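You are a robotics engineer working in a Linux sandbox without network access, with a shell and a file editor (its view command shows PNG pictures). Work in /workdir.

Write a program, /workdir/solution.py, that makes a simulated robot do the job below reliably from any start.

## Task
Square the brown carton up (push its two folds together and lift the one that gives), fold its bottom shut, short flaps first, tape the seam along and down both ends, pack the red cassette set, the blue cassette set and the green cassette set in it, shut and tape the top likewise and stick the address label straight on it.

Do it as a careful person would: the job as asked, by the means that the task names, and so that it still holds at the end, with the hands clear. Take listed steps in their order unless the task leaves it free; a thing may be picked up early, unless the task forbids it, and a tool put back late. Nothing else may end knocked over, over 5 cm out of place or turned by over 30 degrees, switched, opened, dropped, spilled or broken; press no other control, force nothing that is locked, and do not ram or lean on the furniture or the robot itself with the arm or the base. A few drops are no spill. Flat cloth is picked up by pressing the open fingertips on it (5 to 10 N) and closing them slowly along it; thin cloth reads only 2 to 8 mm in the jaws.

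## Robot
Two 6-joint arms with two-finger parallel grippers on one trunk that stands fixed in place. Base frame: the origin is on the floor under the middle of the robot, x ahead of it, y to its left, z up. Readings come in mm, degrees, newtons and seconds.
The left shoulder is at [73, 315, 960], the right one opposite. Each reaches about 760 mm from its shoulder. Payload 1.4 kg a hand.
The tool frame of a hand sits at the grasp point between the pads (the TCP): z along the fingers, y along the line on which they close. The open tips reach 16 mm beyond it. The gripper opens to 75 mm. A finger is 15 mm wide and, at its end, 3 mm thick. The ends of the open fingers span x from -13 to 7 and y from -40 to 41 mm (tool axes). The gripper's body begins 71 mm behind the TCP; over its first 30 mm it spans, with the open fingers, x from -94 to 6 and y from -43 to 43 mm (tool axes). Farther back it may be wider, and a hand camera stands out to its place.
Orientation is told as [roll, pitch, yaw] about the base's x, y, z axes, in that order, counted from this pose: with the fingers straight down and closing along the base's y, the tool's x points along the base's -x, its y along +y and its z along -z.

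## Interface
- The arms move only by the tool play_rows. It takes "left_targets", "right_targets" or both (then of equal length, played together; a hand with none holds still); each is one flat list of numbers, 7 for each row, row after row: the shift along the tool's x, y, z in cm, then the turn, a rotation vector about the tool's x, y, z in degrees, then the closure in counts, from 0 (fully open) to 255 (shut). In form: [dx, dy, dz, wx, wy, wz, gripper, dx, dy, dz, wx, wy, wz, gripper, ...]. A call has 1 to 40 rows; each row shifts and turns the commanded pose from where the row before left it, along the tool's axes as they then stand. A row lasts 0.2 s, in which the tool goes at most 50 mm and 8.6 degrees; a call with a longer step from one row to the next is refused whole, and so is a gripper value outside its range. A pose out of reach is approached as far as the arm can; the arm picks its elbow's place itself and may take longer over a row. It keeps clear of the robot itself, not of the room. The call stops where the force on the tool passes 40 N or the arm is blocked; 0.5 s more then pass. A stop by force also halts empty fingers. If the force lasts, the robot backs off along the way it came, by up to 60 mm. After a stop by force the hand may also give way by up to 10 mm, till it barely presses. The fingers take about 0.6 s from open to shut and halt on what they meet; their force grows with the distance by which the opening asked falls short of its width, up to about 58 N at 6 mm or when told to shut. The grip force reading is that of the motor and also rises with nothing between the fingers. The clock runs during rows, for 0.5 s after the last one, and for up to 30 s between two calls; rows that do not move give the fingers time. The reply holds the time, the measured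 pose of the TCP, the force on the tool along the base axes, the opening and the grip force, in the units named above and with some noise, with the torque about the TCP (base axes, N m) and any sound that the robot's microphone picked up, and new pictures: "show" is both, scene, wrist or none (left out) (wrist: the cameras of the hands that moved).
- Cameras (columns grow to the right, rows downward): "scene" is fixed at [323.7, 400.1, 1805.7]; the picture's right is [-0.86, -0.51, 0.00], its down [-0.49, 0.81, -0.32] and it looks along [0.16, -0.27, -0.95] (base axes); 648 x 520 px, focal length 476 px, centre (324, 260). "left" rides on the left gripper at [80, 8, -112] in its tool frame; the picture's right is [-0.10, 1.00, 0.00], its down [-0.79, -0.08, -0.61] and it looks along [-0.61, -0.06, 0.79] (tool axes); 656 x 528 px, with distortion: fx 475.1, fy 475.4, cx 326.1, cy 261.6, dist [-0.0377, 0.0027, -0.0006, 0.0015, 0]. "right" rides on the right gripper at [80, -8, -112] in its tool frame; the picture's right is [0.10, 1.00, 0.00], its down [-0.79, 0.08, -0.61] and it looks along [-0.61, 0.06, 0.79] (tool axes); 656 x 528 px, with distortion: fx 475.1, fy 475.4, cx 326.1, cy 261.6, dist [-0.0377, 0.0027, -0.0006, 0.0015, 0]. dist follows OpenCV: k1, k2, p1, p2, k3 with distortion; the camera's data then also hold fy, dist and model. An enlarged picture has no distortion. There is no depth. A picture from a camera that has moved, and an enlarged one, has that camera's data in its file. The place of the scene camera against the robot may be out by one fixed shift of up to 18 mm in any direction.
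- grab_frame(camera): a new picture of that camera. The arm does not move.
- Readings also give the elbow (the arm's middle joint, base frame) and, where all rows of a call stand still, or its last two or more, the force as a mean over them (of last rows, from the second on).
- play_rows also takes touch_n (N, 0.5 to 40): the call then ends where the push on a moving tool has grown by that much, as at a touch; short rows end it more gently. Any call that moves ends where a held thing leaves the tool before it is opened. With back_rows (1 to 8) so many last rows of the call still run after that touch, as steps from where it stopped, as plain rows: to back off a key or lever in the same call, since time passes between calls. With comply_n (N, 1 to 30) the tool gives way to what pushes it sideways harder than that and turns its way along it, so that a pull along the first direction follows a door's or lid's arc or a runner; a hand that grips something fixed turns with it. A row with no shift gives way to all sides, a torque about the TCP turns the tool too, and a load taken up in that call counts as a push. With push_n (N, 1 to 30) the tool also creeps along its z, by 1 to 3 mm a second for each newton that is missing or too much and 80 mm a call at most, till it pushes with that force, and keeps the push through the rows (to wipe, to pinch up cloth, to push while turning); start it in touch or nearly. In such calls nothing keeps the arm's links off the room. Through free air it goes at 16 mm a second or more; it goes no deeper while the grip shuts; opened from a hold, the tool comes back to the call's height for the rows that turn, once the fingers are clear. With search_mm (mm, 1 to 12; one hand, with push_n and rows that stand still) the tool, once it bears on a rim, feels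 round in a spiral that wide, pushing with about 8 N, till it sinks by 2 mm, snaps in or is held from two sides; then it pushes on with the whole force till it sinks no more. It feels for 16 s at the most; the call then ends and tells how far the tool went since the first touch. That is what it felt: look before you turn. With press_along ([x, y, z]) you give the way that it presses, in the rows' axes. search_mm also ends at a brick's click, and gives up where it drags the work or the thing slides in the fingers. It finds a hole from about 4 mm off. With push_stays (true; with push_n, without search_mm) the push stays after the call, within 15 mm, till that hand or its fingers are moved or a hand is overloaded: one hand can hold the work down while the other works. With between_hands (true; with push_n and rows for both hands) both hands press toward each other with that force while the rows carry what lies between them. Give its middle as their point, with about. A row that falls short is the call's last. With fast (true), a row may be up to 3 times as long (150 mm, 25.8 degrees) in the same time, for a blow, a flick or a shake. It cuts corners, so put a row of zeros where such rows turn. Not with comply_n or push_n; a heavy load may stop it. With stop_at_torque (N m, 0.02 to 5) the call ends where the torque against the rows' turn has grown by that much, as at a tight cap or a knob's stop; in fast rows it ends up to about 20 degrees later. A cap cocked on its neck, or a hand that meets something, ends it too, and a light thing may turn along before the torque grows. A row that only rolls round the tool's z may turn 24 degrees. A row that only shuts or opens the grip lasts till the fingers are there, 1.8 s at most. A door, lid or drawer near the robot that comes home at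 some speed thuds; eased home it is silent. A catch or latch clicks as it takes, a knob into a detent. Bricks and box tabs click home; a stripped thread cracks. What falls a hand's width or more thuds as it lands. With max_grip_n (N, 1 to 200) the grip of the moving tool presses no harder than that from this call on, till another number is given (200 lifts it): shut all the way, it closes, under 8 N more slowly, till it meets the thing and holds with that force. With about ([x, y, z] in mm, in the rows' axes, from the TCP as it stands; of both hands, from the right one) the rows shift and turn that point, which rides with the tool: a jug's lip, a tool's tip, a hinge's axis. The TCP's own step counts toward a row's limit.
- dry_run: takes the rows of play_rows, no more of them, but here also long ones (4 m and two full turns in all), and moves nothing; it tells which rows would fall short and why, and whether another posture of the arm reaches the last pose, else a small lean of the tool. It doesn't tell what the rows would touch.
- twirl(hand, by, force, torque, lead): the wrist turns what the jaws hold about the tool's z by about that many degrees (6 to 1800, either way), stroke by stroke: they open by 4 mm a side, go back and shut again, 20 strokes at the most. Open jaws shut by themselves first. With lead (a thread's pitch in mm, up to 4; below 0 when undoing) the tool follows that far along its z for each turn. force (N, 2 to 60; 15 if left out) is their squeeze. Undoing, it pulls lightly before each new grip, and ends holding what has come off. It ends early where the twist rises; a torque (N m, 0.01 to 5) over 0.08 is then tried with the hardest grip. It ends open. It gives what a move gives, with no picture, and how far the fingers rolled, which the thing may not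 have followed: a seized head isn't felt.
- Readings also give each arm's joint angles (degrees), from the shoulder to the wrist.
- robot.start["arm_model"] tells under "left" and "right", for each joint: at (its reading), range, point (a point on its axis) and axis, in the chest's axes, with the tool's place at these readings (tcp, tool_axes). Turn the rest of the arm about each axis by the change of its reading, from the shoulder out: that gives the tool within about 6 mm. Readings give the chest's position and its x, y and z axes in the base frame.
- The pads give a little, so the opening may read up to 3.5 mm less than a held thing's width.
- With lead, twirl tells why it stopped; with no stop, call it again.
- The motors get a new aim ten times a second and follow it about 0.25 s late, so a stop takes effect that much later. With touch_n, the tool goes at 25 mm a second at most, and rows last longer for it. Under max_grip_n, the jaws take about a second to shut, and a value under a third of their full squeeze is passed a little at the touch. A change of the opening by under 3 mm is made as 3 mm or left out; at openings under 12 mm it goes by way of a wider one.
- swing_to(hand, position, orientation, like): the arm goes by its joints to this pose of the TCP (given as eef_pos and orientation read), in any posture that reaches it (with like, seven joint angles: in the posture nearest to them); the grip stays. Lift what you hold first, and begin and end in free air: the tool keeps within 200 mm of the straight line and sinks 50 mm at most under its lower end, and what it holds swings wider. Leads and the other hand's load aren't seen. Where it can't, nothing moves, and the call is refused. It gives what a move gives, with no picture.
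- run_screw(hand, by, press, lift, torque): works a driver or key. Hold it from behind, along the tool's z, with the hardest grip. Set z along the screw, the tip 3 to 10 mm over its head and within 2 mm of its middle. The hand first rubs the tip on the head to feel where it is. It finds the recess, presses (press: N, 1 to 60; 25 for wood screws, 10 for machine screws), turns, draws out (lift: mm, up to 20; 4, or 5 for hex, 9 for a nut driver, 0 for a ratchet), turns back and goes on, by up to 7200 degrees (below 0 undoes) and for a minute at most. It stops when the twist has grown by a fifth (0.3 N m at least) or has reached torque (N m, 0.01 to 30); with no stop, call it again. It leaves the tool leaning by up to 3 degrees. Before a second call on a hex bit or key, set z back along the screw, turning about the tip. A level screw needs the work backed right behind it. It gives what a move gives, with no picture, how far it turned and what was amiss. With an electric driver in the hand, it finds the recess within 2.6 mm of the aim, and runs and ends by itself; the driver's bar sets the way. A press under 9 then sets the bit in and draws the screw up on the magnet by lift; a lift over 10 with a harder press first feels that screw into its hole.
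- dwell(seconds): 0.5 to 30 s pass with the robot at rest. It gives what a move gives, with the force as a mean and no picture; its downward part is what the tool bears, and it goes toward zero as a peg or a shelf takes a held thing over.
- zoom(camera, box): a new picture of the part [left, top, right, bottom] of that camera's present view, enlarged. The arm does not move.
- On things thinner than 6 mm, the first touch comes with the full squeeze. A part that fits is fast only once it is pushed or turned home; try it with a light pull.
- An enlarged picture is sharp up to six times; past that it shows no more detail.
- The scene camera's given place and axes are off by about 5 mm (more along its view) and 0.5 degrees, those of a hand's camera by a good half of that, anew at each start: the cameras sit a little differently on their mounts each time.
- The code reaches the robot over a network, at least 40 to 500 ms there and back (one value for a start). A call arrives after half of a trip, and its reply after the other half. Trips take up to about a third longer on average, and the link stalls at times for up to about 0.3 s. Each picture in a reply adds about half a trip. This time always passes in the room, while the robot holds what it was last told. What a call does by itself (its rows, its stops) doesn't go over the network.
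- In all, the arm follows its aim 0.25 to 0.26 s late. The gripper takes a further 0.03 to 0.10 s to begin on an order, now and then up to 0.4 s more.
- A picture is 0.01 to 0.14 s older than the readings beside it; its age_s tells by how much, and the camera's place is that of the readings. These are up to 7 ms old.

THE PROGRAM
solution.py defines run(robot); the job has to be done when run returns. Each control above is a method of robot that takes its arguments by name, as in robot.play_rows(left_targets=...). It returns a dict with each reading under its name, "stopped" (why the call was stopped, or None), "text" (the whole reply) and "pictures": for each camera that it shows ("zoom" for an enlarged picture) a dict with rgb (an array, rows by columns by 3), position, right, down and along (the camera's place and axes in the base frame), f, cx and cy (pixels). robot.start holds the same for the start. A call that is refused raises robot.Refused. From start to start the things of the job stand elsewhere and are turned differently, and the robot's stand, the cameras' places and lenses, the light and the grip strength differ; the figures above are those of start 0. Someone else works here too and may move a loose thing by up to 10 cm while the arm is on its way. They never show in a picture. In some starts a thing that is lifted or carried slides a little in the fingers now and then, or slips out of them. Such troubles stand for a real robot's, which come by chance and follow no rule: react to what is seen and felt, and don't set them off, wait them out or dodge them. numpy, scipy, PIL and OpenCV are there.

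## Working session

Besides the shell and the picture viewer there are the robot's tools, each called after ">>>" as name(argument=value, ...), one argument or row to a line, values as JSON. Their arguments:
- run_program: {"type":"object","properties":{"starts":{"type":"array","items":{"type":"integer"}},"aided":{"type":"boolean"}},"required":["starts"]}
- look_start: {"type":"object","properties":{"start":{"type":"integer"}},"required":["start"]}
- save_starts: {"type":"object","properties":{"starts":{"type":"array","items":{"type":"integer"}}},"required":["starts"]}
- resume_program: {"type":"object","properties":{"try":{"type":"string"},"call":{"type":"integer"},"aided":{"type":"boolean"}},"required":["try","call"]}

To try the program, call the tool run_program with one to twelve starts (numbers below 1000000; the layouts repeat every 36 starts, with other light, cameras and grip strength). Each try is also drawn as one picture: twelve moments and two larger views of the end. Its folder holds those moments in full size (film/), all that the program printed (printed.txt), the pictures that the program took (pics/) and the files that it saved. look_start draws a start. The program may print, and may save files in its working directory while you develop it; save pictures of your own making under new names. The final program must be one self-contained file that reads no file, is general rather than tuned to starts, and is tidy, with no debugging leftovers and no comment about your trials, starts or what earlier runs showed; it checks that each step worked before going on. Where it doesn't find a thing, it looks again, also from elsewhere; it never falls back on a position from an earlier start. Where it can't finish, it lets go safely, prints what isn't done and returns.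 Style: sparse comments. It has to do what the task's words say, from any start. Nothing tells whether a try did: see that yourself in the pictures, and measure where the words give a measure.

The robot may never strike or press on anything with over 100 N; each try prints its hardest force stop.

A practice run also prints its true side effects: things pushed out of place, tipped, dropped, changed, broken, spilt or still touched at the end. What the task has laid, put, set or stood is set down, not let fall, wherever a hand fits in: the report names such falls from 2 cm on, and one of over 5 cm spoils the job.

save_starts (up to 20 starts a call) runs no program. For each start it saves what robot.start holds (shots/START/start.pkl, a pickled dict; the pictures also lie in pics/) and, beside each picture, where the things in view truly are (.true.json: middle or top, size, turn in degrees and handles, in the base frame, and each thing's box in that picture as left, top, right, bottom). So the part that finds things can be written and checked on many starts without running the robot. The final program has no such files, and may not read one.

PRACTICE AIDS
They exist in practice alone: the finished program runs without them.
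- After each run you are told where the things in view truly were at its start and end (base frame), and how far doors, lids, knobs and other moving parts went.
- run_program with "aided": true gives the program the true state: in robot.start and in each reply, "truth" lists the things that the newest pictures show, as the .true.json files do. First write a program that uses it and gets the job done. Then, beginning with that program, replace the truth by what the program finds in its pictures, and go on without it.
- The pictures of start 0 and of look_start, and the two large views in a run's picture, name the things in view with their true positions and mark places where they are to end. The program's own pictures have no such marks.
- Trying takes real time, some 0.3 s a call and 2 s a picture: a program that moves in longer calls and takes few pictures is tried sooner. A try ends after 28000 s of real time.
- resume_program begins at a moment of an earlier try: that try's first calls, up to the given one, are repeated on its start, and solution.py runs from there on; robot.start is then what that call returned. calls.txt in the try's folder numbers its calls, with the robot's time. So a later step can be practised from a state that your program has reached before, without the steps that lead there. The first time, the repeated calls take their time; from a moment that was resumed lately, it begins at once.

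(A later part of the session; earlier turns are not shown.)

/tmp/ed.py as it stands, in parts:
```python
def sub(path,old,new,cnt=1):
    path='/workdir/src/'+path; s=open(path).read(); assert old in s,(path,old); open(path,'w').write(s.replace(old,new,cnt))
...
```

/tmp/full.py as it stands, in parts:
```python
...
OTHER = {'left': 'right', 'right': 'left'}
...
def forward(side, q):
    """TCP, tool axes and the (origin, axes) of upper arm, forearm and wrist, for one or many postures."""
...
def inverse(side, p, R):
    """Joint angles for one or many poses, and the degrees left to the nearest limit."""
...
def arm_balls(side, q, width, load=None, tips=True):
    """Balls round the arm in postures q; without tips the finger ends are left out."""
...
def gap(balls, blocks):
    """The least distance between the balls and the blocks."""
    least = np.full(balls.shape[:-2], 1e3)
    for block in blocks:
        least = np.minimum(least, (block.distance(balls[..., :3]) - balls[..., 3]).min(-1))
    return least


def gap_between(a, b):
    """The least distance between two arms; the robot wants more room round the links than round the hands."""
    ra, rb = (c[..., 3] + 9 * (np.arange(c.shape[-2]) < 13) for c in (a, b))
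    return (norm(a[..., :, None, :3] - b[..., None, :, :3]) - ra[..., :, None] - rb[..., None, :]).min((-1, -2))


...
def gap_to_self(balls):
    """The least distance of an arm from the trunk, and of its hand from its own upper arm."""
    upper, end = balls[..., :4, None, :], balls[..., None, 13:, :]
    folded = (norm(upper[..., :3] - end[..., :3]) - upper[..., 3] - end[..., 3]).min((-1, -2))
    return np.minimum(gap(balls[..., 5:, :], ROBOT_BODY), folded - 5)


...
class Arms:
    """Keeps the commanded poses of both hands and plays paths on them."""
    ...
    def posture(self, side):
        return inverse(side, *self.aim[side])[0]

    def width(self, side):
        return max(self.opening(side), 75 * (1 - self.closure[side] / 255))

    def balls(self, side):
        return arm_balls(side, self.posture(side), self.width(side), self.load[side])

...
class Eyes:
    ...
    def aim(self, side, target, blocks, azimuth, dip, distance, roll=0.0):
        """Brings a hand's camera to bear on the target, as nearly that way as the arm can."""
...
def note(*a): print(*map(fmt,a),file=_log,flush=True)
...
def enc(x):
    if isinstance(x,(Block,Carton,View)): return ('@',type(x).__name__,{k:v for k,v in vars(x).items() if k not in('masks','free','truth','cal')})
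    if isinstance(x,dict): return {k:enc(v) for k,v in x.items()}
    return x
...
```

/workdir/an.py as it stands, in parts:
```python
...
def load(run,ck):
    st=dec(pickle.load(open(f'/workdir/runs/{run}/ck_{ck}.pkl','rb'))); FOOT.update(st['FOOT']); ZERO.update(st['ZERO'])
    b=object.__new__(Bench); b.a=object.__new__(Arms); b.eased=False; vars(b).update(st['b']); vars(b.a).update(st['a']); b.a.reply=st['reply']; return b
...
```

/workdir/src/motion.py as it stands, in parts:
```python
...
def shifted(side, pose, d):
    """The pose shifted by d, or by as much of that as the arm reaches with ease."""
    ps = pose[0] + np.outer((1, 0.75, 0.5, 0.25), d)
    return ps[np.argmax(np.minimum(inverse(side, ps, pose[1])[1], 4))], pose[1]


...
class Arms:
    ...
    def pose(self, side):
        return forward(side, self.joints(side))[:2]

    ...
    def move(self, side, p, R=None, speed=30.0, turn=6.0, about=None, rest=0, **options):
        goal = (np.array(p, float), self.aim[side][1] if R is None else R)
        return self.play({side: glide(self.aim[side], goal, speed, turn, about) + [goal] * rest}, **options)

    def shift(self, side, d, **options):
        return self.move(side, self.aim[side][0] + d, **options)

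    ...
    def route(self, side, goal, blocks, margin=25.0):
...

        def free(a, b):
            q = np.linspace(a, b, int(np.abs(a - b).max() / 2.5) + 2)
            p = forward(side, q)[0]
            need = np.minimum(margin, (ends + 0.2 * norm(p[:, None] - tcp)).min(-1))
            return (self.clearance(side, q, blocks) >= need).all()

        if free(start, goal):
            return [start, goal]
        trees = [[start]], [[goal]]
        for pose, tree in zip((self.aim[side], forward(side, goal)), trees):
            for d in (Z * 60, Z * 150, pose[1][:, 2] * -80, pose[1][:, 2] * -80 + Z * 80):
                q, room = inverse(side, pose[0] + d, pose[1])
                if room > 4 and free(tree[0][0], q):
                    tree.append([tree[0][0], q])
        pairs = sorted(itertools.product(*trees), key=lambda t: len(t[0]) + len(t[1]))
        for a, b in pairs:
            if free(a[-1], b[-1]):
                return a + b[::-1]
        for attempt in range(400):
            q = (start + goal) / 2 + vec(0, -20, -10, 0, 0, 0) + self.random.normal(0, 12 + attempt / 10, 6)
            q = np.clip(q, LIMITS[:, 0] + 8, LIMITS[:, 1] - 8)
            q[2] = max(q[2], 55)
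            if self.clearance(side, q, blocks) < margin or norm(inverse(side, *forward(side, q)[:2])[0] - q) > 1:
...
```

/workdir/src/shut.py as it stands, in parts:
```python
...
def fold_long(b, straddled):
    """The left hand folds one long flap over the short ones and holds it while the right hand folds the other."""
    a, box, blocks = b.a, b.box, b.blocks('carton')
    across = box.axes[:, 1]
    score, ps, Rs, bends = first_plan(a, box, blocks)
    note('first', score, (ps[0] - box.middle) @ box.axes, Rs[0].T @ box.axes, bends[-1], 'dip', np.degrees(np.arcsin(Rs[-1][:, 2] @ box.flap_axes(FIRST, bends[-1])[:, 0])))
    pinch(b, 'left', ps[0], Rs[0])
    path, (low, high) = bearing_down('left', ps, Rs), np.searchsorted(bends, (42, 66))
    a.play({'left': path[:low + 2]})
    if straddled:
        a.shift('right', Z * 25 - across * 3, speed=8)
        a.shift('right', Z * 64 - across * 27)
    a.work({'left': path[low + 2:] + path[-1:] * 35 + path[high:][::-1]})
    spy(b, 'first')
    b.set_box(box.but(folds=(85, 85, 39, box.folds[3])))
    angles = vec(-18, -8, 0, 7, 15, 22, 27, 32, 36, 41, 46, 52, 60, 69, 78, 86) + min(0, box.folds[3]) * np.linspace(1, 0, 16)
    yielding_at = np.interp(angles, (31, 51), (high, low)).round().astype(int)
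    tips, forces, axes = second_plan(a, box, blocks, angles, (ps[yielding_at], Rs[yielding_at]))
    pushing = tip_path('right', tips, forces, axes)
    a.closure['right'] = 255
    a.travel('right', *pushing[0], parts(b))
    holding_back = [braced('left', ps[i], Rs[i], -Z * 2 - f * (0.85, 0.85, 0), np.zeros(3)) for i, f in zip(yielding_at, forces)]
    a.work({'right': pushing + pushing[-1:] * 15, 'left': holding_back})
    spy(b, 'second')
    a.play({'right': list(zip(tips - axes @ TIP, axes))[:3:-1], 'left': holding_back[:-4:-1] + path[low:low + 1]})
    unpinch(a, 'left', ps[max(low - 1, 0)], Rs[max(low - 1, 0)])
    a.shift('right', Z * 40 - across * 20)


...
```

```bash
cd /workdir && tail -32 /tmp/fk/10.txt | cut -c1-200; cat src/turn.py
```

```text
moved? [0. 0. 0. 0.] 100.0 500.0
span [ 9.  67.7  4.1] [  2.7 -71.6   5. ]
span 139.4 140.2
span 139.4 141.0
  lift 0.0 (100.0)
best 3
carry 7.2 [438.9  39.2 843.2] [435.   40.  789.2] ([ 0.18 -0.97 -0.16] [ 0.2   0.96 -0.22])
moved? [0. 0. 0. 0.] 100.0 500.0
span [ 5.1 68.5 31.9] [  2.8 -71.5  27. ]
span 140.1 140.6
span 140.1 140.7
  lift 0.0 (100.0)
>> 9 pack it
pick red 1 [ 0. 56.  0.] [-18.   0.  26.] [ 0.24  0.   -0.97] 3.3 [482.7  54.9]
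^^^^^^^^^^^^^^^^^^^^^^^^^^^^^^^^^^^^^^^^^^^^^^^
  File "/tmp/full.py", line 1605, in move_cassette
    picked = pick_cassette(b, colour, goals, way, obstacles, grips)
  File "/tmp/full.py", line 1552, in pick_cassette
    a.reach('left', p + Z * 70, R, b.blocks())
    ~~~~~~~^^^^^^^^^^^^^^^^^^^^^^^^^^^^^^^^^^^
  File "/tmp/full.py", line 1015, in reach
    self.travel(side, p, R, blocks)
    ~~~~~~~~~~~^^^^^^^^^^^^^^^^^^^^
  File "/tmp/full.py", line 1005, in travel
    if not self.follow(side, self.travel_path(side, p, R, blocks, margin=margin)) or norm(self.pose(side)[0] - p) < 12:
                             ~~~~~~~~~~~~~~~~^^^^^^^^^^^^^^^^^^^^^^^^^^^^^^^^^^^
  File "/tmp/full.py", line 993, in travel_path
    stops = self.route(side, goal, blocks, margin)
  File "/tmp/full.py", line 987, in route
    raise NoWay(f'the {side} arm has no free way')
NoWay: the left arm has no free way

PADDLES = {'left': 48, 'right': 0}


def lowest(box):
    """How far the carton's middle lies over its lowest point."""
    body = box.body()
    return np.abs(body.axes[2]) @ body.size / 2 + (box.middle - body.middle)[2] - 1


def carrying_plan(a, box, goal, pitch, blocks, lifted=True):
    """An open and a shut hand on the long walls raise the carton's near side by pitch and set it down at goal (x, y, yaw).

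    The open hand turns the carton and the shut one is its pivot. To lift it the fingers stay nearly level, or their tips would slide.
    Returns the score, each hand's path, the carton's turns along it and the carton at its end."""
    across, t = box.axes[:, 1], np.r_[0, np.linspace(0, 1, 25), 1]
    on, checked = np.clip(1.3 * t - 0.15, 0, 1), np.r_[0, 1:26:3, 26]
    yaws = rot(Z, wrap(goal[2] + 90 - bearing(across)) * on)
    turns = yaws @ rot(across, pitch * on)
    middles = box.middle + np.outer(on, vec(*goal[:2], 0) - box.middle)
    middles[:, 2] = TABLE + vec(*(lowest(box.but(axes=R @ box.axes)) for R in turns))
    middles[:, 2] += np.minimum(16 if pitch else 8, 110 * np.minimum(t, 1 - t)) * lifted
    touched = middles + turns @ box.axes[:, 2] * (24 if middles[-1, 2] < TABLE + 70 else 8)
    rim = 2 * (box.body().middle[2] - TABLE) - lowest(box)
    slabs = Block(middles[checked, None], turns[checked] @ box.axes, (LENGTH + 8, WIDTH + 8, 250 if lifted else 2 * rim + 8))
    ahead, spans, plans = np.cross(across, Z), WIDTH / 2 + np.r_[28, np.full(25, 5), 28], {}
    for side in SIDES:
        inward, pivot = across * SIGN[side], not PADDLES[side]
        leans, rises = ((45, 55, 65, 72, 77, 84), range(-90, 271, 45 if pivot else 15)) if lifted else ((25, 35, 45, 55, 65), (0, -20, 20, -40, 40))
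        lean, rise, roll = np.array(list(itertools.product(leans, rises, range(0, 360, 30 if pivot else 180))), float).T
        Rs = (yaws if pivot else turns) @ (rot(across, -rise) @ rot(ahead * SIGN[side], lean) @ frame(-Z, ahead) @ rot(Z, roll))[:, None]
        if lifted:
            Rs = Rs[(Rs[..., 2, 2].min(1) > -0.23) & (Rs[:, -1, 2, 2] < 0.05)]
        ps = touched - turns @ inward * spans[:, None] - Rs @ TIP
        plans[side] = a.score(side, ps[:, checked], Rs[:, checked], PADDLES[side], blocks, [slabs], other=False), ps, Rs
    return *a.pair(plans, PADDLES.values(), 15), turns, box.but(middle=middles[-1], axes=turns[-1] @ box.axes)


def carry_box(b, plan, squeeze=8):
    """Carries the carton between both hands as planned and finds it again."""
    a, (score, plans, turns, end), start = b.a, plan, b.box
    if score < -1:
        raise Trouble('the carton cannot be reached from both sides')
    note('carry', score, start.middle, end.middle, [Rs[0][:, 2] for _, Rs in plans.values()])
    inward = {s: turns @ start.axes[:, 1] * SIGN[s] for s in SIDES}
    a.travel_both({s: (ps[0], Rs[0]) for s, (ps, Rs) in plans.items()}, PADDLES.values(), parts(b))
    if b.box_moved():
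        b.see_box((12, 6, 0.5, 2))
        return
    free = {s: list(zip(*plan)) for s, plan in plans.items()}
    held = {s: [braced(s, *pose, n * squeeze) for pose, n in zip(free[s], inward[s])] for s in SIDES}
    span = lambda: norm(a.point('left') - a.point('right'))
    a.play({s: glide(*free[s][:2], steps=3) + glide(free[s][1], held[s][1], steps=5) for s in SIDES})
    note('span', (a.point('left') - start.middle) @ start.axes, (a.point('right') - start.middle) @ start.axes)
    spy(b, 'squeezed')
    width, now = span(), 15
    if not a.play({s: path[2:16] for s, path in held.items()}) and span() > width - 5:
        note('span', width, span()); spy(b, 'half')
        a.play({s: path[16:-1] + [(path[-1][0] - Z * 3, path[-1][1]) for path in [path[:-1]] * 2] for s, path in held.items()})
        now = -2
    note('span', width, span()); spy(b, 'carried')
    a.play({s: glide(a.aim[s], free[s][now], steps=4) + glide(free[s][now], (free[s][now][0] - inward[s][now] * 23, free[s][now][1]), steps=3)
            for s in SIDES})
    b.set_box(end)
    b.see_box((10, 5, 0.5, 3), [start.but(middle=vec(*end.middle[:2], start.middle[2]))])


def place_of(box):
    return vec(*box.middle[:2], bearing(box.axes[:, 1]) - 90)


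def hop(b, place):
    """Carries the standing carton to the place, or as far toward it as the hands manage in one go."""
    carry_box(b, best_carry(b, np.linspace(place, place_of(b.box), 6)[:5], 0))


def bring_box(b, spot, enough=lambda box: False):
    """Moves the standing carton to the spot, or only till it stands well enough."""
    for _ in range(5):
        if at_spot(b.box, spot) or enough(b.box):
            return
        hop(b, place_of(spot))


def best_carry(b, goals, pitch, suits=lambda box: 9):
    """The plan to the first of the goals that the arms manage well and that suits what follows, else the best."""
    blocks = b.blocks('carton')

    def room(plan):
        yaw = place_of(plan[3])[2]
        rim = outline(Block((*plan[3].middle[:2], TABLE + 30), yaw, np.abs(rot(Z, -yaw) @ plan[3].axes) @ (LENGTH, WIDTH, DEPTH)))
        return min(plan[0], inside(b.table, rim).min() + 35, gap(rim, blocks[1:]) - 30)

    plans = (carrying_plan(b.a, b.box, goal, pitch, blocks, lifted) for lifted in (True, False)[:1 if pitch else 2] for goal in goals)
    plan, score = first_good(plans, (room, lambda plan: suits(plan[3])), 3)
    note('best', score)
    return plan


def near(place):
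    return np.add(place, sorted(itertools.product((0, -15, 15, 30), (0, -25, 25), (0, -7, 7)), key=lambda d: norm(d * vec(1, 0.7, 3))))


def upside_down(x, y, yaw):
    """The carton on its open top flaps, with the top as the end being worked on."""
    return Carton((x, y, TABLE + 119), rot(Z, yaw) * (-1, 1, -1), under=[90] * 4)


def quarter_turns(b, start, place):
    blocks = b.blocks('carton', *ORDER)
    first = carrying_plan(b.a, start, place, 90, blocks)
    return first, carrying_plan(b.a, first[3], place, 90, blocks)


def turning_place(b):
    """Where the carton is best turned over and packed."""
    places = sorted(((x, y, round(y / 9) + turn) for x in (435, 415, 455, 475) for y in range(-20, 221, 30) for turn in (3, -4, 10)),
                    key=lambda p: norm(vec(p[0] - 440, (p[1] - 30) / 2, (p[2] - p[1] / 9 - 3) * 3)))
    packable = lambda p: packing_score(b.a, Carton((*p[:2], TABLE + 50), p[2], under=[90] * 4), b.blocks('carton', *ORDER)) + 2
    on_table = lambda p: inside(b.table, outline(Block((*p[:2], TABLE), p[2], (LENGTH, WIDTH, 0)))).min() / 2 + 5
    place, score = first_good(places, (on_table, packable, lambda p: min(plan[0] for plan in quarter_turns(b, upside_down(*p), p))), 5)
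    note('turning', place, score)
    return vec(*place)


def turning_floor(b, start):
    """The cells of the table that turning the carton over takes."""
    ways = quarter_turns(b, upside_down(*place_of(start)), b.turning)
    return floor_taken([Block((*p[:2], TABLE), p[2], (270, 190, 9)) for p in np.linspace(place_of(start), b.turning, 4)], [plan[1] for plan in ways])


def turn_over(b):
    """Turns the carton onto its taped bottom in two quarter turns."""
    a, blocks = b.a, b.blocks('carton', *ORDER)
    if b.box.under.min() < 90:
        glance(b)
        clear_away(b, turning_floor(b, b.box))
        b.set_box(Carton(b.box.middle, b.box.axes * (-1, 1, -1), 180 - b.box.shear, under=[90] * 4))
    turnable = lambda box: carrying_plan(a, box, place_of(box), 90, blocks)[0]
    for _ in range(8):
        up = b.box.axes[2, 2]
        if up > 0.5:
            return
        places = near(b.turning)[:12 if place_of(b.box)[2] > b.turning[2] - 25 else 1]
        plan = best_carry(b, places, 90, turnable if up < -0.5 else lambda end: packing_score(a, end, blocks) + 2)
        if plan[0] > 1 or norm(place_of(b.box) - b.turning) < 12:
            carry_box(b, plan)
        else:
            hop(b, b.turning)
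    raise Trouble('the carton does not get turned over')
```

```bash
cd /workdir && sed -n 1,200p fake.py | cut -c1-260
```

```text
# kinematic dry run of solution.py: fake.py START... (perception = truth)
import os,sys,pickle,copy,inspect,time
import numpy as np
SOL=os.environ.get('SOL','/workdir/solution.py'); L=pickle.load(open('/workdir/layouts.pkl','rb')); os.makedirs('/tmp/fk',exist_ok=True); os.chdir('/tmp/fk')
def one(st):
    g={}; exec(compile(open(SOL).read(),SOL,'exec'),g); g['FAKE']=True; g['_log']=open(f'/tmp/fk/{st}.txt','w')
    to_rpy=lambda R: g['Rot'].from_matrix(R@g['DOWN']).as_euler('xyz',degrees=True); vec=g['vec']; note=g['note']
    class Fake:
        class Refused(Exception): pass
        def __init__(s):
            s.r=pickle.load(open(f'/workdir/shots/{st}/start.pkl','rb')); s.pics=s.r['pictures']; s.r['stopped']=None; s.r['text']=''; s.P={}; s.rows=0
            for k in g['SIDES']: s.set(k,*g['read_pose'](k,np.array([-40,-5,88,75,90,0.])))
            s.start=s.r
        def put(s,r):
            s.r={**r,'pictures':s.pics}
            for k in g['SIDES']: s.set(k,np.array(r[k+'_eef_pos']),g['from_rpy'](r[k+'_orientation']))
        def set(s,k,p,R): s.P[k]=(p,R); s.r={**s.r,k+'_eef_pos':list(p),k+'_orientation':list(to_rpy(R))}
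        def play_rows(s,**kw):
            names=' '.join(f.function for f in inspect.stack(0)[:9])
            for k in g['SIDES']:
                rows=kw.get(k+'_targets')
                if not rows: continue
                p,R=s.P[k]; worst=(99,)
                for i,r in enumerate(np.reshape(rows,(-1,7))):
                    if np.linalg.norm(r[:3])>5 or np.linalg.norm(r[3:6])>8.6: note('!!LONG',k,i,r)
                    p=p+R@r[:3]*10; R=R@g['from_rotvec'](r[3:6]); q=g['read_joints'](k,p,R); room=np.minimum(q-g['LIMITS'][:,0],g['LIMITS'][:,1]-q).min()
                    room=min(room,np.linalg.norm(g['read_pose'](k,q)[0]-p)*-1+50*(np.linalg.norm(g['read_pose'](k,q)[0]-p)<.5))
                    if room<worst[0]: worst=(room,i,p.round(),q.round())
                if worst[0]<1.5: note('!!REACH',names[16:70],k,worst)
                s.set(k,p,R); w=75*(1-r[6]/255)
                if abs(w-s.r.get('w'+k,-9))>1: s.r[k+'_opening']=max(w,36 if 'cassette' in names else 22 if 'gun' in names else 1.5)
                s.r['w'+k]=w
            s.r={**s.r,'time':s.r['time']+.5+.2*len(rows or kw['left_targets'])/7}
            return s.r
        def zoom(s,**k): return {**s.r,'pictures':{'zoom':s.pics['scene']}}
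        def __getattr__(s,n): return lambda **k: s.r
    def feel(s,side,way,far,step=5,at=g['TIP']):
        s.shift(side,way*far*.5); return s.point(side,at)
    g['Arms'].feel=feel
    g['fit']=lambda shape,guess,*a,**k:(np.array(guess,float),1.,500.)
    def view(s,src,pic):
        v=g['View'](s.a.robot.start['pictures']['scene'],src); v.reset(vec(150,145,130)); return v
    g['Eyes'].view=view
    if 'Roller' in g:
        g['Roller'].line_up=lambda *a:0; g['Roller'].miss=lambda *a:np.zeros(3); f0=g['Roller'].follow; g['Roller'].follow=lambda s,w:f0(s,w)+9
    g['Eyes'].place=lambda s,v:v
    def stock(b):
        l=L[st%36]; b.table=l['table']; b.things['leaflet']=g['easel'](l['leaf'][:2],l['leaf'][2],470)
        b.set_gun(vec(*l['gun'])); b.gun_home=b.gun_left=b.gun; b.set_box(g['lying'](*l['flat'])); b.set_label(vec(*l['label']))
        b.things.update({c:g['cassette'](*p) for c,p in zip(g['ORDER'],l['cas'])})
    g['Bench'].take_stock=stock; g['STEPS']=(('stock',lambda b:None),*g['STEPS'][1:]); g['glance']=lambda b:None
    g['find_gun']=lambda *a:g['_B'][0].gun; g['find_label']=lambda *a:g['_B'][0].label
    rnd=np.random.default_rng(st); sb=g['Bench'].see_box; sl=g['see_lying']
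    def see_box(b,*a,**k):
        who=inspect.stack(0)[1].function; box=b.box
        s={'stand_up':(9,4),'square':(5,2),'carry_box':(6,3),'shut':(5,2),'tape':(7,3)}.get(who)
        if s:
            shear=rnd.uniform(49,66) if who=='stand_up' else box.shear+rnd.normal(0,2.5) if who=='square' and abs(box.shear-90)<.01 else box.shear
            b.set_box(box.but(middle=box.middle+vec(*rnd.normal(0,s[0],2),0),axes=g['rot'](g['Z'],rnd.normal(0,s[1]))@box.axes,shear=shear))
        return sb(b,*a,**k)
    def see_lying(b,*sh):
        who=inspect.stack(0)[1].function; p=g['flat_pose'](b.box)
        if who in('bring_carton','open_carton'): b.set_box(g['lying'](*(p+rnd.normal(0,(6,6,2))),b.box.shear))
        return sl(b,*sh)
    g['Bench'].see_box=see_box; g['see_lying']=see_lying
    t=time.time(); r=Fake()
    try: g['run'](r); end='ok'
    except Exception as e: end=repr(e)
    txt=open(f'/tmp/fk/{st}.txt').read()
    if len(sys.argv)==2: print(txt[-5000:])
    print(st,end,'%.0fs cpu %.0fs sim'%(time.time()-t,r.r['time']),txt.count('!!'),'!!',flush=True)
if __name__=='__main__':
    S=[int(x) for x in sys.argv[1:]] or range(36)
    if len(S)>1:
        import multiprocessing as mp
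        with mp.Pool(2) as p: p.map(one,S,1)
    else: one(S[0])
```

```bash
cd /workdir && cp /tmp/full.py /tmp/full2.py && cat >> /tmp/full2.py <<'EOF'
_r0=Arms.route
def _route(self,side,goal,blocks,margin=25.0):
    try: return _r0(self,side,goal,blocks,margin)
    except NoWay:
        start=self.posture(side)
        for nm,q in (('start',start),('goal',goal)):
            bl=arm_balls(side,q,self.width(side),self.load[side])
            note('NOWAY',nm,side,q,forward(side,q)[0],forward(side,q)[1][:,2],'blocks',[int(gap(bl,[k])) for k in blocks],'self',gap_to_self(bl),'other',gap_between(bl,self.balls(OTHER[side])),self.width(side))
        pickle.dump(enc(dict(side=side,goal=goal,blocks={i:k for i,k in enumerate(blocks)},aim=self.aim,closure=self.closure,reply={k:v for k,v in self.reply.items() if k!='pictures'})),open('/tmp/noway.pkl','wb'))
        raise
Arms.route=_route
EOF
SOL=/tmp/full2.py OMP_NUM_THREADS=1 python3 fake.py 10 6 | tail -3; grep NOWAY /tmp/fk/{10,6}.txt
```

```text
10 NoWay('the left arm has no free way') 109s cpu 465s sim 0 !!
6 ok 115s cpu 842s sim 2 !!
/tmp/fk/10.txt:NOWAY start left [ -1.2  41.8 104.5  38.1  11.3 -63.4] [415.  152.  846.3] [ 0.01 -0.98 -0.19] blocks (34 314 21 358 145 129 15 451 334) self 189.0 other 196.5 48.2
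/tmp/fk/10.txt:NOWAY goal left [ 21.5 -10.5  96.5  73.9  78.1  -1.4] [ 281.5  176.6 1060.8] [ 0.25 -0.31 -0.92] blocks (170 569 118 454 399 308 248 586 509) self 73.6 other 332.6 48.2
/tmp/fk/10.txt:NOWAY start left [ -1.2  41.8 104.5  38.1  11.3 -63.4] [415.  152.  846.3] [ 0.01 -0.98 -0.19] blocks (34 314 21 358 145 129 15 451 334) self 189.0 other 196.5 48.2
/tmp/fk/10.txt:NOWAY goal left [ 16.6  -4.7  92.7  74.4  75.6 -24.3] [ 315.9  198.5 1053.5] [ 0.22 -0.32 -0.92] blocks (170 541 114 465 365 306 248 589 504) self 98.3 other 331.6 48.2
/tmp/fk/10.txt:NOWAY start left [ -1.2  41.8 104.5  38.1  11.3 -63.4] [415.  152.  846.3] [ 0.01 -0.98 -0.19] blocks (34 314 21 358 145 129 15 451 334) self 189.0 other 196.5 48.2
/tmp/fk/10.txt:NOWAY goal left [ 24.6 -11.9  99.3  69.9  84.  -23.6] [ 298.6  190.5 1053.6] [ 0.31 -0.26 -0.91] blocks (170 556 112 462 380 309 249 589 509) self 94.9 other 323.4 48.2
/tmp/fk/10.txt:NOWAY start left [ -1.6  56.9  88.5  57.7   9.9 -67.1] [423.7 153.1 815.7] [-0.04 -0.99 -0.16] blocks (13 267 16 358 117 106 16 449 330) self 191.9 other 196.5 48.2
/tmp/fk/10.txt:NOWAY goal left [ 19.   -8.6 105.1  67.3  75.9  -0.2] [ 286.6  179.1 1016.8] [ 0.19 -0.32 -0.93] blocks (170 535 116 433 371 307 225 567 486) self 69.4 other 326.5 48.2
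/tmp/fk/10.txt:NOWAY start left [ -1.6  56.9  88.5  57.7   9.9 -67.1] [423.7 153.1 815.7] [-0.04 -0.99 -0.16] blocks (13 267 16 358 117 106 16 449 330) self 191.9 other 196.5 48.2
/tmp/fk/10.txt:NOWAY goal left [12.5  5.7 92.3 74.2 69.5 -7.4] [ 326.7  186.9 1015.1] [ 0.06 -0.37 -0.93] blocks (170 486 114 432 345 305 215 554 468) self 83.3 other 314.7 48.2
/tmp/fk/10.txt:NOWAY start left [ -1.6  56.9  88.5  57.7   9.9 -67.1] [423.7 153.1 815.7] [-0.04 -0.99 -0.16] blocks (13 267 16 358 117 106 16 449 330) self 191.9 other 196.5 48.2
/tmp/fk/10.txt:NOWAY goal left [ 9.5  3.8 95.9 72.7 66.7 -8.3] [ 322.3  195.4 1011. ] [ 0.06 -0.41 -0.91] blocks (170 487 116 439 339 300 206 562 474) self 79.1 other 320.0 48.2
/tmp/fk/10.txt:NOWAY start left [ -1.6  56.9  88.5  57.7   9.9 -67.1] [423.7 153.1 815.7] [-0.04 -0.99 -0.16] blocks (13 267 16 358 117 106 16 449 330) self 191.9 other 196.5 48.2
/tmp/fk/10.txt:NOWAY goal left [ 10.3   2.5  95.4  72.9  70.1 -24.7] [ 328.9  211.3 1012.1] [ 0.1  -0.36 -0.93] blocks (170 493 126 455 325 287 203 570 486) self 95.9 other 332.3 48.2
/tmp/fk/10.txt:NOWAY start left [ -1.6  56.9  88.5  57.7   9.9 -67.1] [423.7 153.1 815.7] [-0.04 -0.99 -0.16] blocks (13 267 16 358 117 106 16 449 330) self 191.9 other 196.5 48.2
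/tmp/fk/10.txt:NOWAY goal left [13.3 15.9 91.7 66.3 66.  -2.1] [360.4 161.1 969.9] [ 0.01 -0.42 -0.91] blocks (170 427 61 386 322 290 195 502 410) self 102.0 other 257.1 48.2
/tmp/fk/10.txt:NOWAY start left [ -1.6  56.9  88.5  57.7   9.9 -67.1] [423.7 153.1 815.7] [-0.04 -0.99 -0.16] blocks (13 267 16 358 117 106 16 449 330) self 191.9 other 196.5 48.2
/tmp/fk/10.txt:NOWAY goal left [29.5  8.4 95.2 63.  86.1 -8.6] [339.8 136.3 980.5] [ 0.18 -0.17 -0.97] blocks (170 476 57 371 362 310 226 477 404) self 105.3 other 254.6 48.2
/tmp/fk/10.txt:NOWAY start left [ -1.6  56.9  88.5  57.7   9.9 -67.1] [423.7 153.1 815.7] [-0.04 -0.99 -0.16] blocks (13 267 16 358 117 106 16 449 330) self 191.9 other 196.5 48.2
/tmp/fk/10.txt:NOWAY goal left [29.5  8.5 95.1 63.1 86.2 -8.5] [339.8 136.  980.7] [ 0.18 -0.17 -0.97] blocks (170 476 57 371 362 310 226 477 403) self 105.3 other 254.5 48.2
/tmp/fk/10.txt:NOWAY start left [ -1.6  56.9  88.5  57.7   9.9 -67.1] [423.7 153.1 815.7] [-0.04 -0.99 -0.16] blocks (13 267 16 358 117 106 16 449 330) self 191.9 other 196.5 48.2
/tmp/fk/10.txt:NOWAY goal left [14.1 13.  92.  68.2 66.2 15.5] [347.2 147.5 989.6] [ 0.02 -0.42 -0.91] blocks (170 449 77 382 330 306 218 500 413) self 101.9 other 261.3 48.2
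/tmp/fk/10.txt:NOWAY start left [ -1.6  56.9  88.5  57.7   9.9 -67.1] [423.7 153.1 815.7] [-0.04 -0.99 -0.16] blocks (13 267 16 358 117 106 16 449 330) self 191.9 other 196.5 48.2
/tmp/fk/10.txt:NOWAY goal left [ 28.4  24.3  84.3  62.6  82.9 -10.3] [382.9 110.8 938.5] [ 0.08 -0.18 -0.98] blocks (170 408 15 323 355 310 223 416 335) self 128.7 other 196.1 48.2
/tmp/fk/10.txt:NOWAY start left [ -1.6  56.9  88.5  57.7   9.9 -67.1] [423.7 153.1 815.7] [-0.04 -0.99 -0.16] blocks (13 267 16 358 117 106 16 449 330) self 191.9 other 196.5 48.2
/tmp/fk/10.txt:NOWAY goal left [28.6 15.7 96.4 54.1 83.1  0.5] [362.2 112.1 937.5] [ 0.16 -0.22 -0.96] blocks (170 429 15 329 359 310 218 433 352) self 124.9 other 201.5 48.2
/tmp/fk/10.txt:NOWAY start left [ -1.6  56.9  88.5  57.7   9.9 -67.1] [423.7 153.1 815.7] [-0.04 -0.99 -0.16] blocks (13 267 16 358 117 106 16 449 330) self 191.9 other 196.5 48.2
/tmp/fk/10.txt:NOWAY goal left [26.8 15.4 98.1 52.5 80.3  9.7] [360.6 108.7 934.6] [ 0.15 -0.26 -0.95] blocks (170 425 14 323 358 309 217 437 352) self 127.7 other 196.2 48.2
/tmp/fk/10.txt:NOWAY start left [ -1.6  56.9  88.5  57.7   9.9 -67.1] [423.7 153.1 815.7] [-0.04 -0.99 -0.16] blocks (13 267 16 358 117 106 16 449 330) self 191.9 other 196.5 48.2
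/tmp/fk/10.txt:NOWAY goal left [ 32.3  25.   82.5  64.   88.2 -11.9] [380.6 102.3 941.5] [ 0.12 -0.11 -0.99] blocks (170 417 16 308 365 311 233 406 330) self 127.0 other 192.7 48.2
/tmp/fk/10.txt:NOWAY start left [ -1.6  56.9  88.5  57.7   9.9 -67.1] [423.7 153.1 815.7] [-0.04 -0.99 -0.16] blocks (13 267 16 358 117 106 16 448 329) self 191.9 other 495.4 56.2
/tmp/fk/10.txt:NOWAY goal left [-22.6  53.   52.3  61.2  92.    7.1] [518.9 491.  872. ] [ 0.21  0.12 -0.97] blocks (116 352 267 581 45 83 143 738 617) self 165.2 other 502.5 56.2
/tmp/fk/10.txt:NOWAY start left [ -1.6  56.9  88.5  57.7   9.9 -67.1] [423.7 153.1 815.7] [-0.04 -0.99 -0.16] blocks (13 267 16 358 117 106 16 448 329) self 191.9 other 495.4 56.2
/tmp/fk/10.txt:NOWAY goal left [-22.6  53.   52.3  61.2  92.    7.1] [518.9 491.  872. ] [ 0.21  0.12 -0.97] blocks (116 352 267 581 45 83 143 738 617) self 165.2 other 502.5 56.2
```

```bash
cd /workdir && python3 - <<'EOF'
from ed import *
sub('motion.py','''        def free(a, b):
''','''        def free(a, b, wanted=margin):
''')
sub('motion.py',"need = np.minimum(margin, (ends","need = np.minimum(wanted, (ends")
sub('motion.py','''            for d in (Z * 60, Z * 150, pose[1][:, 2] * -80, pose[1][:, 2] * -80 + Z * 80):
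                q, room = inverse(side, pose[0] + d, pose[1])
                if room > 4 and free(tree[0][0], q):
                    tree.append([tree[0][0], q])
''','''            outs = pose[0] + np.outer((60, 150, 0, 80, 120), Z) - np.outer((0, 0, 80, 80, 30), pose[1][:, 2])
            outs = [q for q, room in zip(*inverse(side, outs, pose[1])) if room > 4]
            roomy = [q for q in outs if free(tree[0][0], q)]
            tree += [[tree[0][0], q] for q in roomy or [q for q in outs if free(tree[0][0], q, 8)]]
''')
sub('shut.py',"""        a.shift('right', Z * 64 - across * 27)
""","""        a.move('right', *shifted('right', a.aim['right'], Z * 64 - across * 27))
""")
EOF
grep '!!' /tmp/fk/6.txt; SPY=0 ./mk3.sh 12 - && cp solution.py /tmp/full.py && (time (SOL=/tmp/full.py OMP_NUM_THREADS=1 timeout 500 python3 fake.py 10 2 2>&1 | tail -12)); grep '!!' /tmp/fk/2.txt
```

```text
!!REACH  play move shift fold_long shut run right (-7.6 2 [451. -33. 998.] [ 34.  57.  14.  96.  80. -33.])
!!REACH  play follow travel fold_long shut run right (-2.3 0 [ 470.  -20. 1003.] [ 34.  57.  14.  90.  80. -33.])
10 ok 39s cpu 806s sim 0 !!
2 ok 76s cpu 796s sim 0 !!
real	1m16.573s
user	1m50.454s
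sys	0m4.509s
```

>>> run_program(
  starts=[144,145,146,147,148,149,150,151,152,153,154,155],
  aided=true,
)

```text
start 144: the program ran to its end; ended at 1349 s after 735 calls; force stops 0; side effects: none; picture: runs/093_start144/film.png
truly, at the start (base frame, mm): brown carton middle [515.0, 100.0, 742.0], turned -90.0 degrees; cassette set middle [440.0, 303.0, 776.0], turned 75.0 degrees; brown carton inside top [473.0, 100.0, 813.0], turned -90.0 degrees; cassette set middle [551.0, 343.0, 776.0], turned -7.0 degrees; cassette set middle [500.0, 453.0, 776.0], turned -170.0 degrees; address label middle [455.0, -280.0, 815.0], turned -90.0 degrees; brown carton back bottom flap middle [431.0, -40.0, 751.0], turned to 0.0 degrees (shut 90.0, open 0.0); brown carton right bottom flap middle [435.0, -70.0, 744.0], turned to -0.0 degrees (shut 90.0, open 0.0); brown carton front bottom flap middle [431.0, 100.0, 742.0], turned to 0.0 degrees (shut 90.0, open 0.0); brown carton left bottom flap middle [435.0, 130.0, 748.0], turned to 0.0 degrees (shut 90.0, open 0.0); brown carton back wall middle [515.0, -40.0, 751.0], turned to 178.0 degrees (shut 90.0, open 0.0); brown carton left wall middle [515.0, 130.0, 748.0], turned to 2.0 degrees (shut 90.0, open 0.0); label feeder middle [481.0, -280.0, 777.0], turned -90.0 degrees; brown carton back top flap middle [599.0, -40.0, 751.0], turned to 0.0 degrees (shut 90.0, open 0.0); brown carton left top flap middle [595.0, 130.0, 748.0], turned to 0.0 degrees (shut 90.0, open 0.0); brown carton front top flap middle [599.0, 100.0, 742.0], turned to 0.0 degrees (shut 90.0, open 0.0)
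truly, at the end (base frame, mm): brown carton middle [533.0, 7.0, 790.0], turned -42.0 degrees; cassette set middle [526.0, -79.0, 783.0], turned 48.0 degrees; cassette set middle [485.0, -49.0, 779.0], turned -133.0 degrees; address label middle [455.0, -280.0, 815.0], turned -90.0 degrees; label feeder middle [481.0, -280.0, 777.0], turned -90.0 degrees
truly, parts that move: brown carton back bottom flap turns from 90 (shut) to 0 (open) degrees: 0 at the start, -14.5 to 90.3 on the way, 90 at the end; brown carton right bottom flap turns from 90 (shut) to 0 (open) degrees: -0 at the start, -0.1 to 102.1 on the way, 89.7 at the end; brown carton front bottom flap turns from 90 (shut) to 0 (open) degrees: 0 at the start, -0.1 to 90.3 on the way, 90 at the end; brown carton left bottom flap turns from 90 (shut) to 0 (open) degrees: 0 at the start, -0.5 to 97 on the way, 89.7 at the end; brown carton back wall turns from 90 (shut) to 0 (open) degrees: 178 at the start, 62.1 to 178 on the way, 91.5 at the end; brown carton left wall turns from 90 (shut) to 0 (open) degrees: 2 at the start, 2 to 117.9 on the way, 88.5 at the end; brown carton back top flap turns from 90 (shut) to 0 (open) degrees: 0 at the start, -0.8 to 88.5 on the way, 47.5 at the end; brown carton left top flap turns from 90 (shut) to 0 (open) degrees: 0 at the start, -2.1 to 99.8 on the way, 87 at the end

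start 145: the program ran to its end; ended at 1742 s after 830 calls; force stops 0; side effects: none; picture: runs/093_start145/film.png
truly, at the start (base frame, mm): brown carton middle [506.0, -178.0, 742.0], turned -76.0 degrees; cassette set middle [363.0, -212.0, 776.0], turned -79.0 degrees; brown carton inside top [465.0, -188.0, 813.0], turned -76.0 degrees; cassette set middle [665.0, 12.0, 776.0], turned 102.0 degrees; cassette set middle [513.0, 108.0, 776.0], turned -135.0 degrees; address label middle [439.0, -554.0, 815.0], turned -78.0 degrees; brown carton front bottom flap middle [424.0, -198.0, 742.0], turned to 0.0 degrees (shut 90.0, open 0.0); brown carton left bottom flap middle [421.0, -168.0, 748.0], turned to 0.0 degrees (shut 90.0, open 0.0); brown carton back bottom flap middle [458.0, -334.0, 751.0], turned to 0.0 degrees (shut 90.0, open 0.0); brown carton right bottom flap middle [469.0, -363.0, 744.0], turned to -0.0 degrees (shut 90.0, open 0.0); brown carton left wall middle [499.0, -149.0, 748.0], turned to 2.0 degrees (shut 90.0, open 0.0); brown carton back wall middle [539.0, -314.0, 751.0], turned to 178.0 degrees (shut 90.0, open 0.0); label feeder middle [464.0, -549.0, 777.0], turned -78.0 degrees; brown carton left top flap middle [576.0, -130.0, 748.0], turned to 0.0 degrees (shut 90.0, open 0.0); brown carton front top flap middle [587.0, -158.0, 742.0], turned to 0.0 degrees (shut 90.0, open 0.0); brown carton back top flap middle [621.0, -294.0, 751.0], turned to 0.0 degrees (shut 90.0, open 0.0)
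truly, at the end (base frame, mm): brown carton middle [485.0, -75.0, 790.0], turned -175.0 degrees; address label middle [479.0, -33.0, 840.0], turned -85.0 degrees; brown carton back top flap middle [471.0, 32.0, 838.0], turned to 90.1 degrees (shut 90.0, open 0.0); brown carton right top flap middle [410.0, -9.0, 834.0], turned to 89.8 degrees (shut 90.0, open 0.0); brown carton front top flap middle [482.0, -40.0, 838.0], turned to 90.2 degrees (shut 90.0, open 0.0); brown carton left top flap middle [542.0, 0.0, 834.0], turned to 89.8 degrees (shut 90.0, open 0.0); brown carton back wall middle [468.0, 67.0, 790.0], turned to 92.2 degrees (shut 90.0, open 0.0); brown carton right wall middle [375.0, -13.0, 790.0], turned to 87.8 degrees (shut 90.0, open 0.0); brown carton right bottom flap middle [410.0, -9.0, 745.0], turned to 89.7 degrees (shut 90.0, open 0.0); brown carton left wall middle [578.0, 5.0, 790.0], turned to 87.8 degrees (shut 90.0, open 0.0); label feeder middle [464.0, -549.0, 777.0], turned -78.0 degrees
truly, parts that move: brown carton front bottom flap turns from 90 (shut) to 0 (open) degrees: 0 at the start, -1.1 to 90.3 on the way, 90 at the end; brown carton left bottom flap turns from 90 (shut) to 0 (open) degrees: 0 at the start, -1.5 to 103.2 on the way, 89.7 at the end; brown carton back bottom flap turns from 90 (shut) to 0 (open) degrees: 0 at the start, -15.4 to 90.3 on the way, 90 at the end; brown carton right bottom flap turns from 90 (shut) to 0 (open) degrees: -0 at the start, -0.1 to 97.7 on the way, 89.7 at the end; brown carton left wall turns from 90 (shut) to 0 (open) degrees: 2 at the start, 2 to 119.6 on the way, 87.8 at the end; brown carton back wall turns from 90 (shut) to 0 (open) degrees: 178 at the start, 60.4 to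 178 on the way, 92.2 at the end; brown carton left top flap turns from 90 (shut) to 0 (open) degrees: 0 at the start, -0.7 to 96.8 on the way, 89.8 at the end; brown carton front top flap turns from 90 (shut) to 0 (open) degrees: 0 at the start, -1.5 to 90.3 on the way, 90.2 at the end

start 146: the program ran to its end; ended at 1368 s after 735 calls; force stops 1, the hardest at 62 N; side effects: none; picture: runs/093_start146/film.png
truly, at the start (base frame, mm): brown carton middle [332.0, 62.0, 742.0], turned -83.0 degrees; cassette set middle [292.0, 254.0, 776.0], turned -165.0 degrees; brown carton inside top [290.0, 57.0, 814.0], turned -83.0 degrees; cassette set middle [414.0, 362.0, 776.0], turned 10.0 degrees; cassette set middle [336.0, 498.0, 776.0], turned -124.0 degrees; address label middle [283.0, -289.0, 815.0], turned -77.0 degrees; brown carton front bottom flap middle [248.0, 52.0, 742.0], turned to 0.0 degrees (shut 90.0, open 0.0); brown carton left bottom flap middle [249.0, 83.0, 748.0], turned to 0.0 degrees (shut 90.0, open 0.0); brown carton back bottom flap middle [264.0, -87.0, 750.0], turned to 0.0 degrees (shut 90.0, open 0.0); brown carton left wall middle [328.0, 92.0, 748.0], turned to 2.0 degrees (shut 90.0, open 0.0); brown carton back wall middle [348.0, -77.0, 750.0], turned to 178.0 degrees (shut 90.0, open 0.0); brown carton left top flap middle [408.0, 101.0, 748.0], turned to 0.0 degrees (shut 90.0, open 0.0); brown carton front top flap middle [415.0, 72.0, 742.0], turned to 0.0 degrees (shut 90.0, open 0.0); brown carton back top flap middle [431.0, -67.0, 750.0], turned to 0.0 degrees (shut 90.0, open 0.0); label feeder middle [308.0, -283.0, 777.0], turned -77.0 degrees
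truly, at the end (base frame, mm): brown carton middle [516.0, 65.0, 790.0], turned -37.0 degrees; address label middle [459.0, -14.0, 840.0], turned -128.0 degrees; brown carton left top flap middle [421.0, 48.0, 834.0], turned to 89.8 degrees (shut 90.0, open 0.0); brown carton left wall middle [392.0, 69.0, 790.0], turned to 89.5 degrees (shut 90.0, open 0.0); brown carton front top flap middle [495.0, 36.0, 838.0], turned to 90.0 degrees (shut 90.0, open 0.0); brown carton back top flap middle [452.0, -22.0, 838.0], turned to 90.2 degrees (shut 90.0, open 0.0); brown carton right top flap middle [526.0, -33.0, 834.0], turned to 89.8 degrees (shut 90.0, open 0.0); brown carton back wall middle [430.0, -50.0, 790.0], turned to 90.5 degrees (shut 90.0, open 0.0); brown carton right wall middle [554.0, -55.0, 790.0], turned to 89.5 degrees (shut 90.0, open 0.0); label feeder middle [308.0, -283.0, 777.0], turned -77.0 degrees; red tape gun middle [492.0, -301.0, 769.0], turned -92.0 degrees; leaflet middle [745.0, -24.0, 873.0], turned -75.0 degrees
truly, parts that move: brown carton front bottom flap turns from 90 (shut) to 0 (open) degrees: 0 at the start, -3.2 to 90.3 on the way, 90 at the end; brown carton left bottom flap turns from 90 (shut) to 0 (open) degrees: 0 at the start, 0 to 103.4 on the way, 89.7 at the end; brown carton back bottom flap turns from 90 (shut) to 0 (open) degrees: 0 at the start, -15.2 to 90.4 on the way, 90 at the end; brown carton left wall turns from 90 (shut) to 0 (open) degrees: 2 at the start, 2 to 119.4 on the way, 89.5 at the end; brown carton back wall turns from 90 (shut) to 0 (open) degrees: 178 at the start, 60.7 to 178 on the way, 90.5 at the end; brown carton left top flap turns from 90 (shut) to 0 (open) degrees: 0 at the start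, -2.5 to 101 on the way, 89.8 at the end; brown carton front top flap turns from 90 (shut) to 0 (open) degrees: 0 at the start, -1.5 to 90.2 on the way, 90 at the end; brown carton back top flap turns from 90 (shut) to 0 (open) degrees: 0 at the start, -0.5 to 90.4 on the way, 90.2 at the end

start 147: the program ran to its end; ended at 1432 s after 752 calls; force stops 0; side effects: none; picture: runs/093_start147/film.png
truly, at the start (base frame, mm): brown carton middle [409.0, 80.0, 742.0], turned -81.0 degrees; cassette set middle [423.0, 222.0, 776.0], turned -180.0 degrees; brown carton inside top [368.0, 73.0, 813.0], turned -81.0 degrees; cassette set middle [484.0, 311.0, 776.0], turned -7.0 degrees; cassette set middle [551.0, 417.0, 776.0], turned -30.0 degrees; address label middle [357.0, -320.0, 815.0], turned -75.0 degrees; brown carton back bottom flap middle [348.0, -71.0, 751.0], turned to 0.0 degrees (shut 90.0, open 0.0); brown carton front bottom flap middle [326.0, 67.0, 742.0], turned to 0.0 degrees (shut 90.0, open 0.0); brown carton left bottom flap middle [326.0, 97.0, 748.0], turned to 0.0 degrees (shut 90.0, open 0.0); brown carton back wall middle [431.0, -58.0, 751.0], turned to 178.0 degrees (shut 90.0, open 0.0); brown carton left wall middle [405.0, 110.0, 748.0], turned to 2.0 degrees (shut 90.0, open 0.0); brown carton back top flap middle [513.0, -45.0, 751.0], turned to 0.0 degrees (shut 90.0, open 0.0); brown carton front top flap middle [492.0, 93.0, 742.0], turned to 0.0 degrees (shut 90.0, open 0.0); brown carton left top flap middle [483.0, 122.0, 748.0], turned to 0.0 degrees (shut 90.0, open 0.0); label feeder middle [382.0, -313.0, 777.0], turned -75.0 degrees
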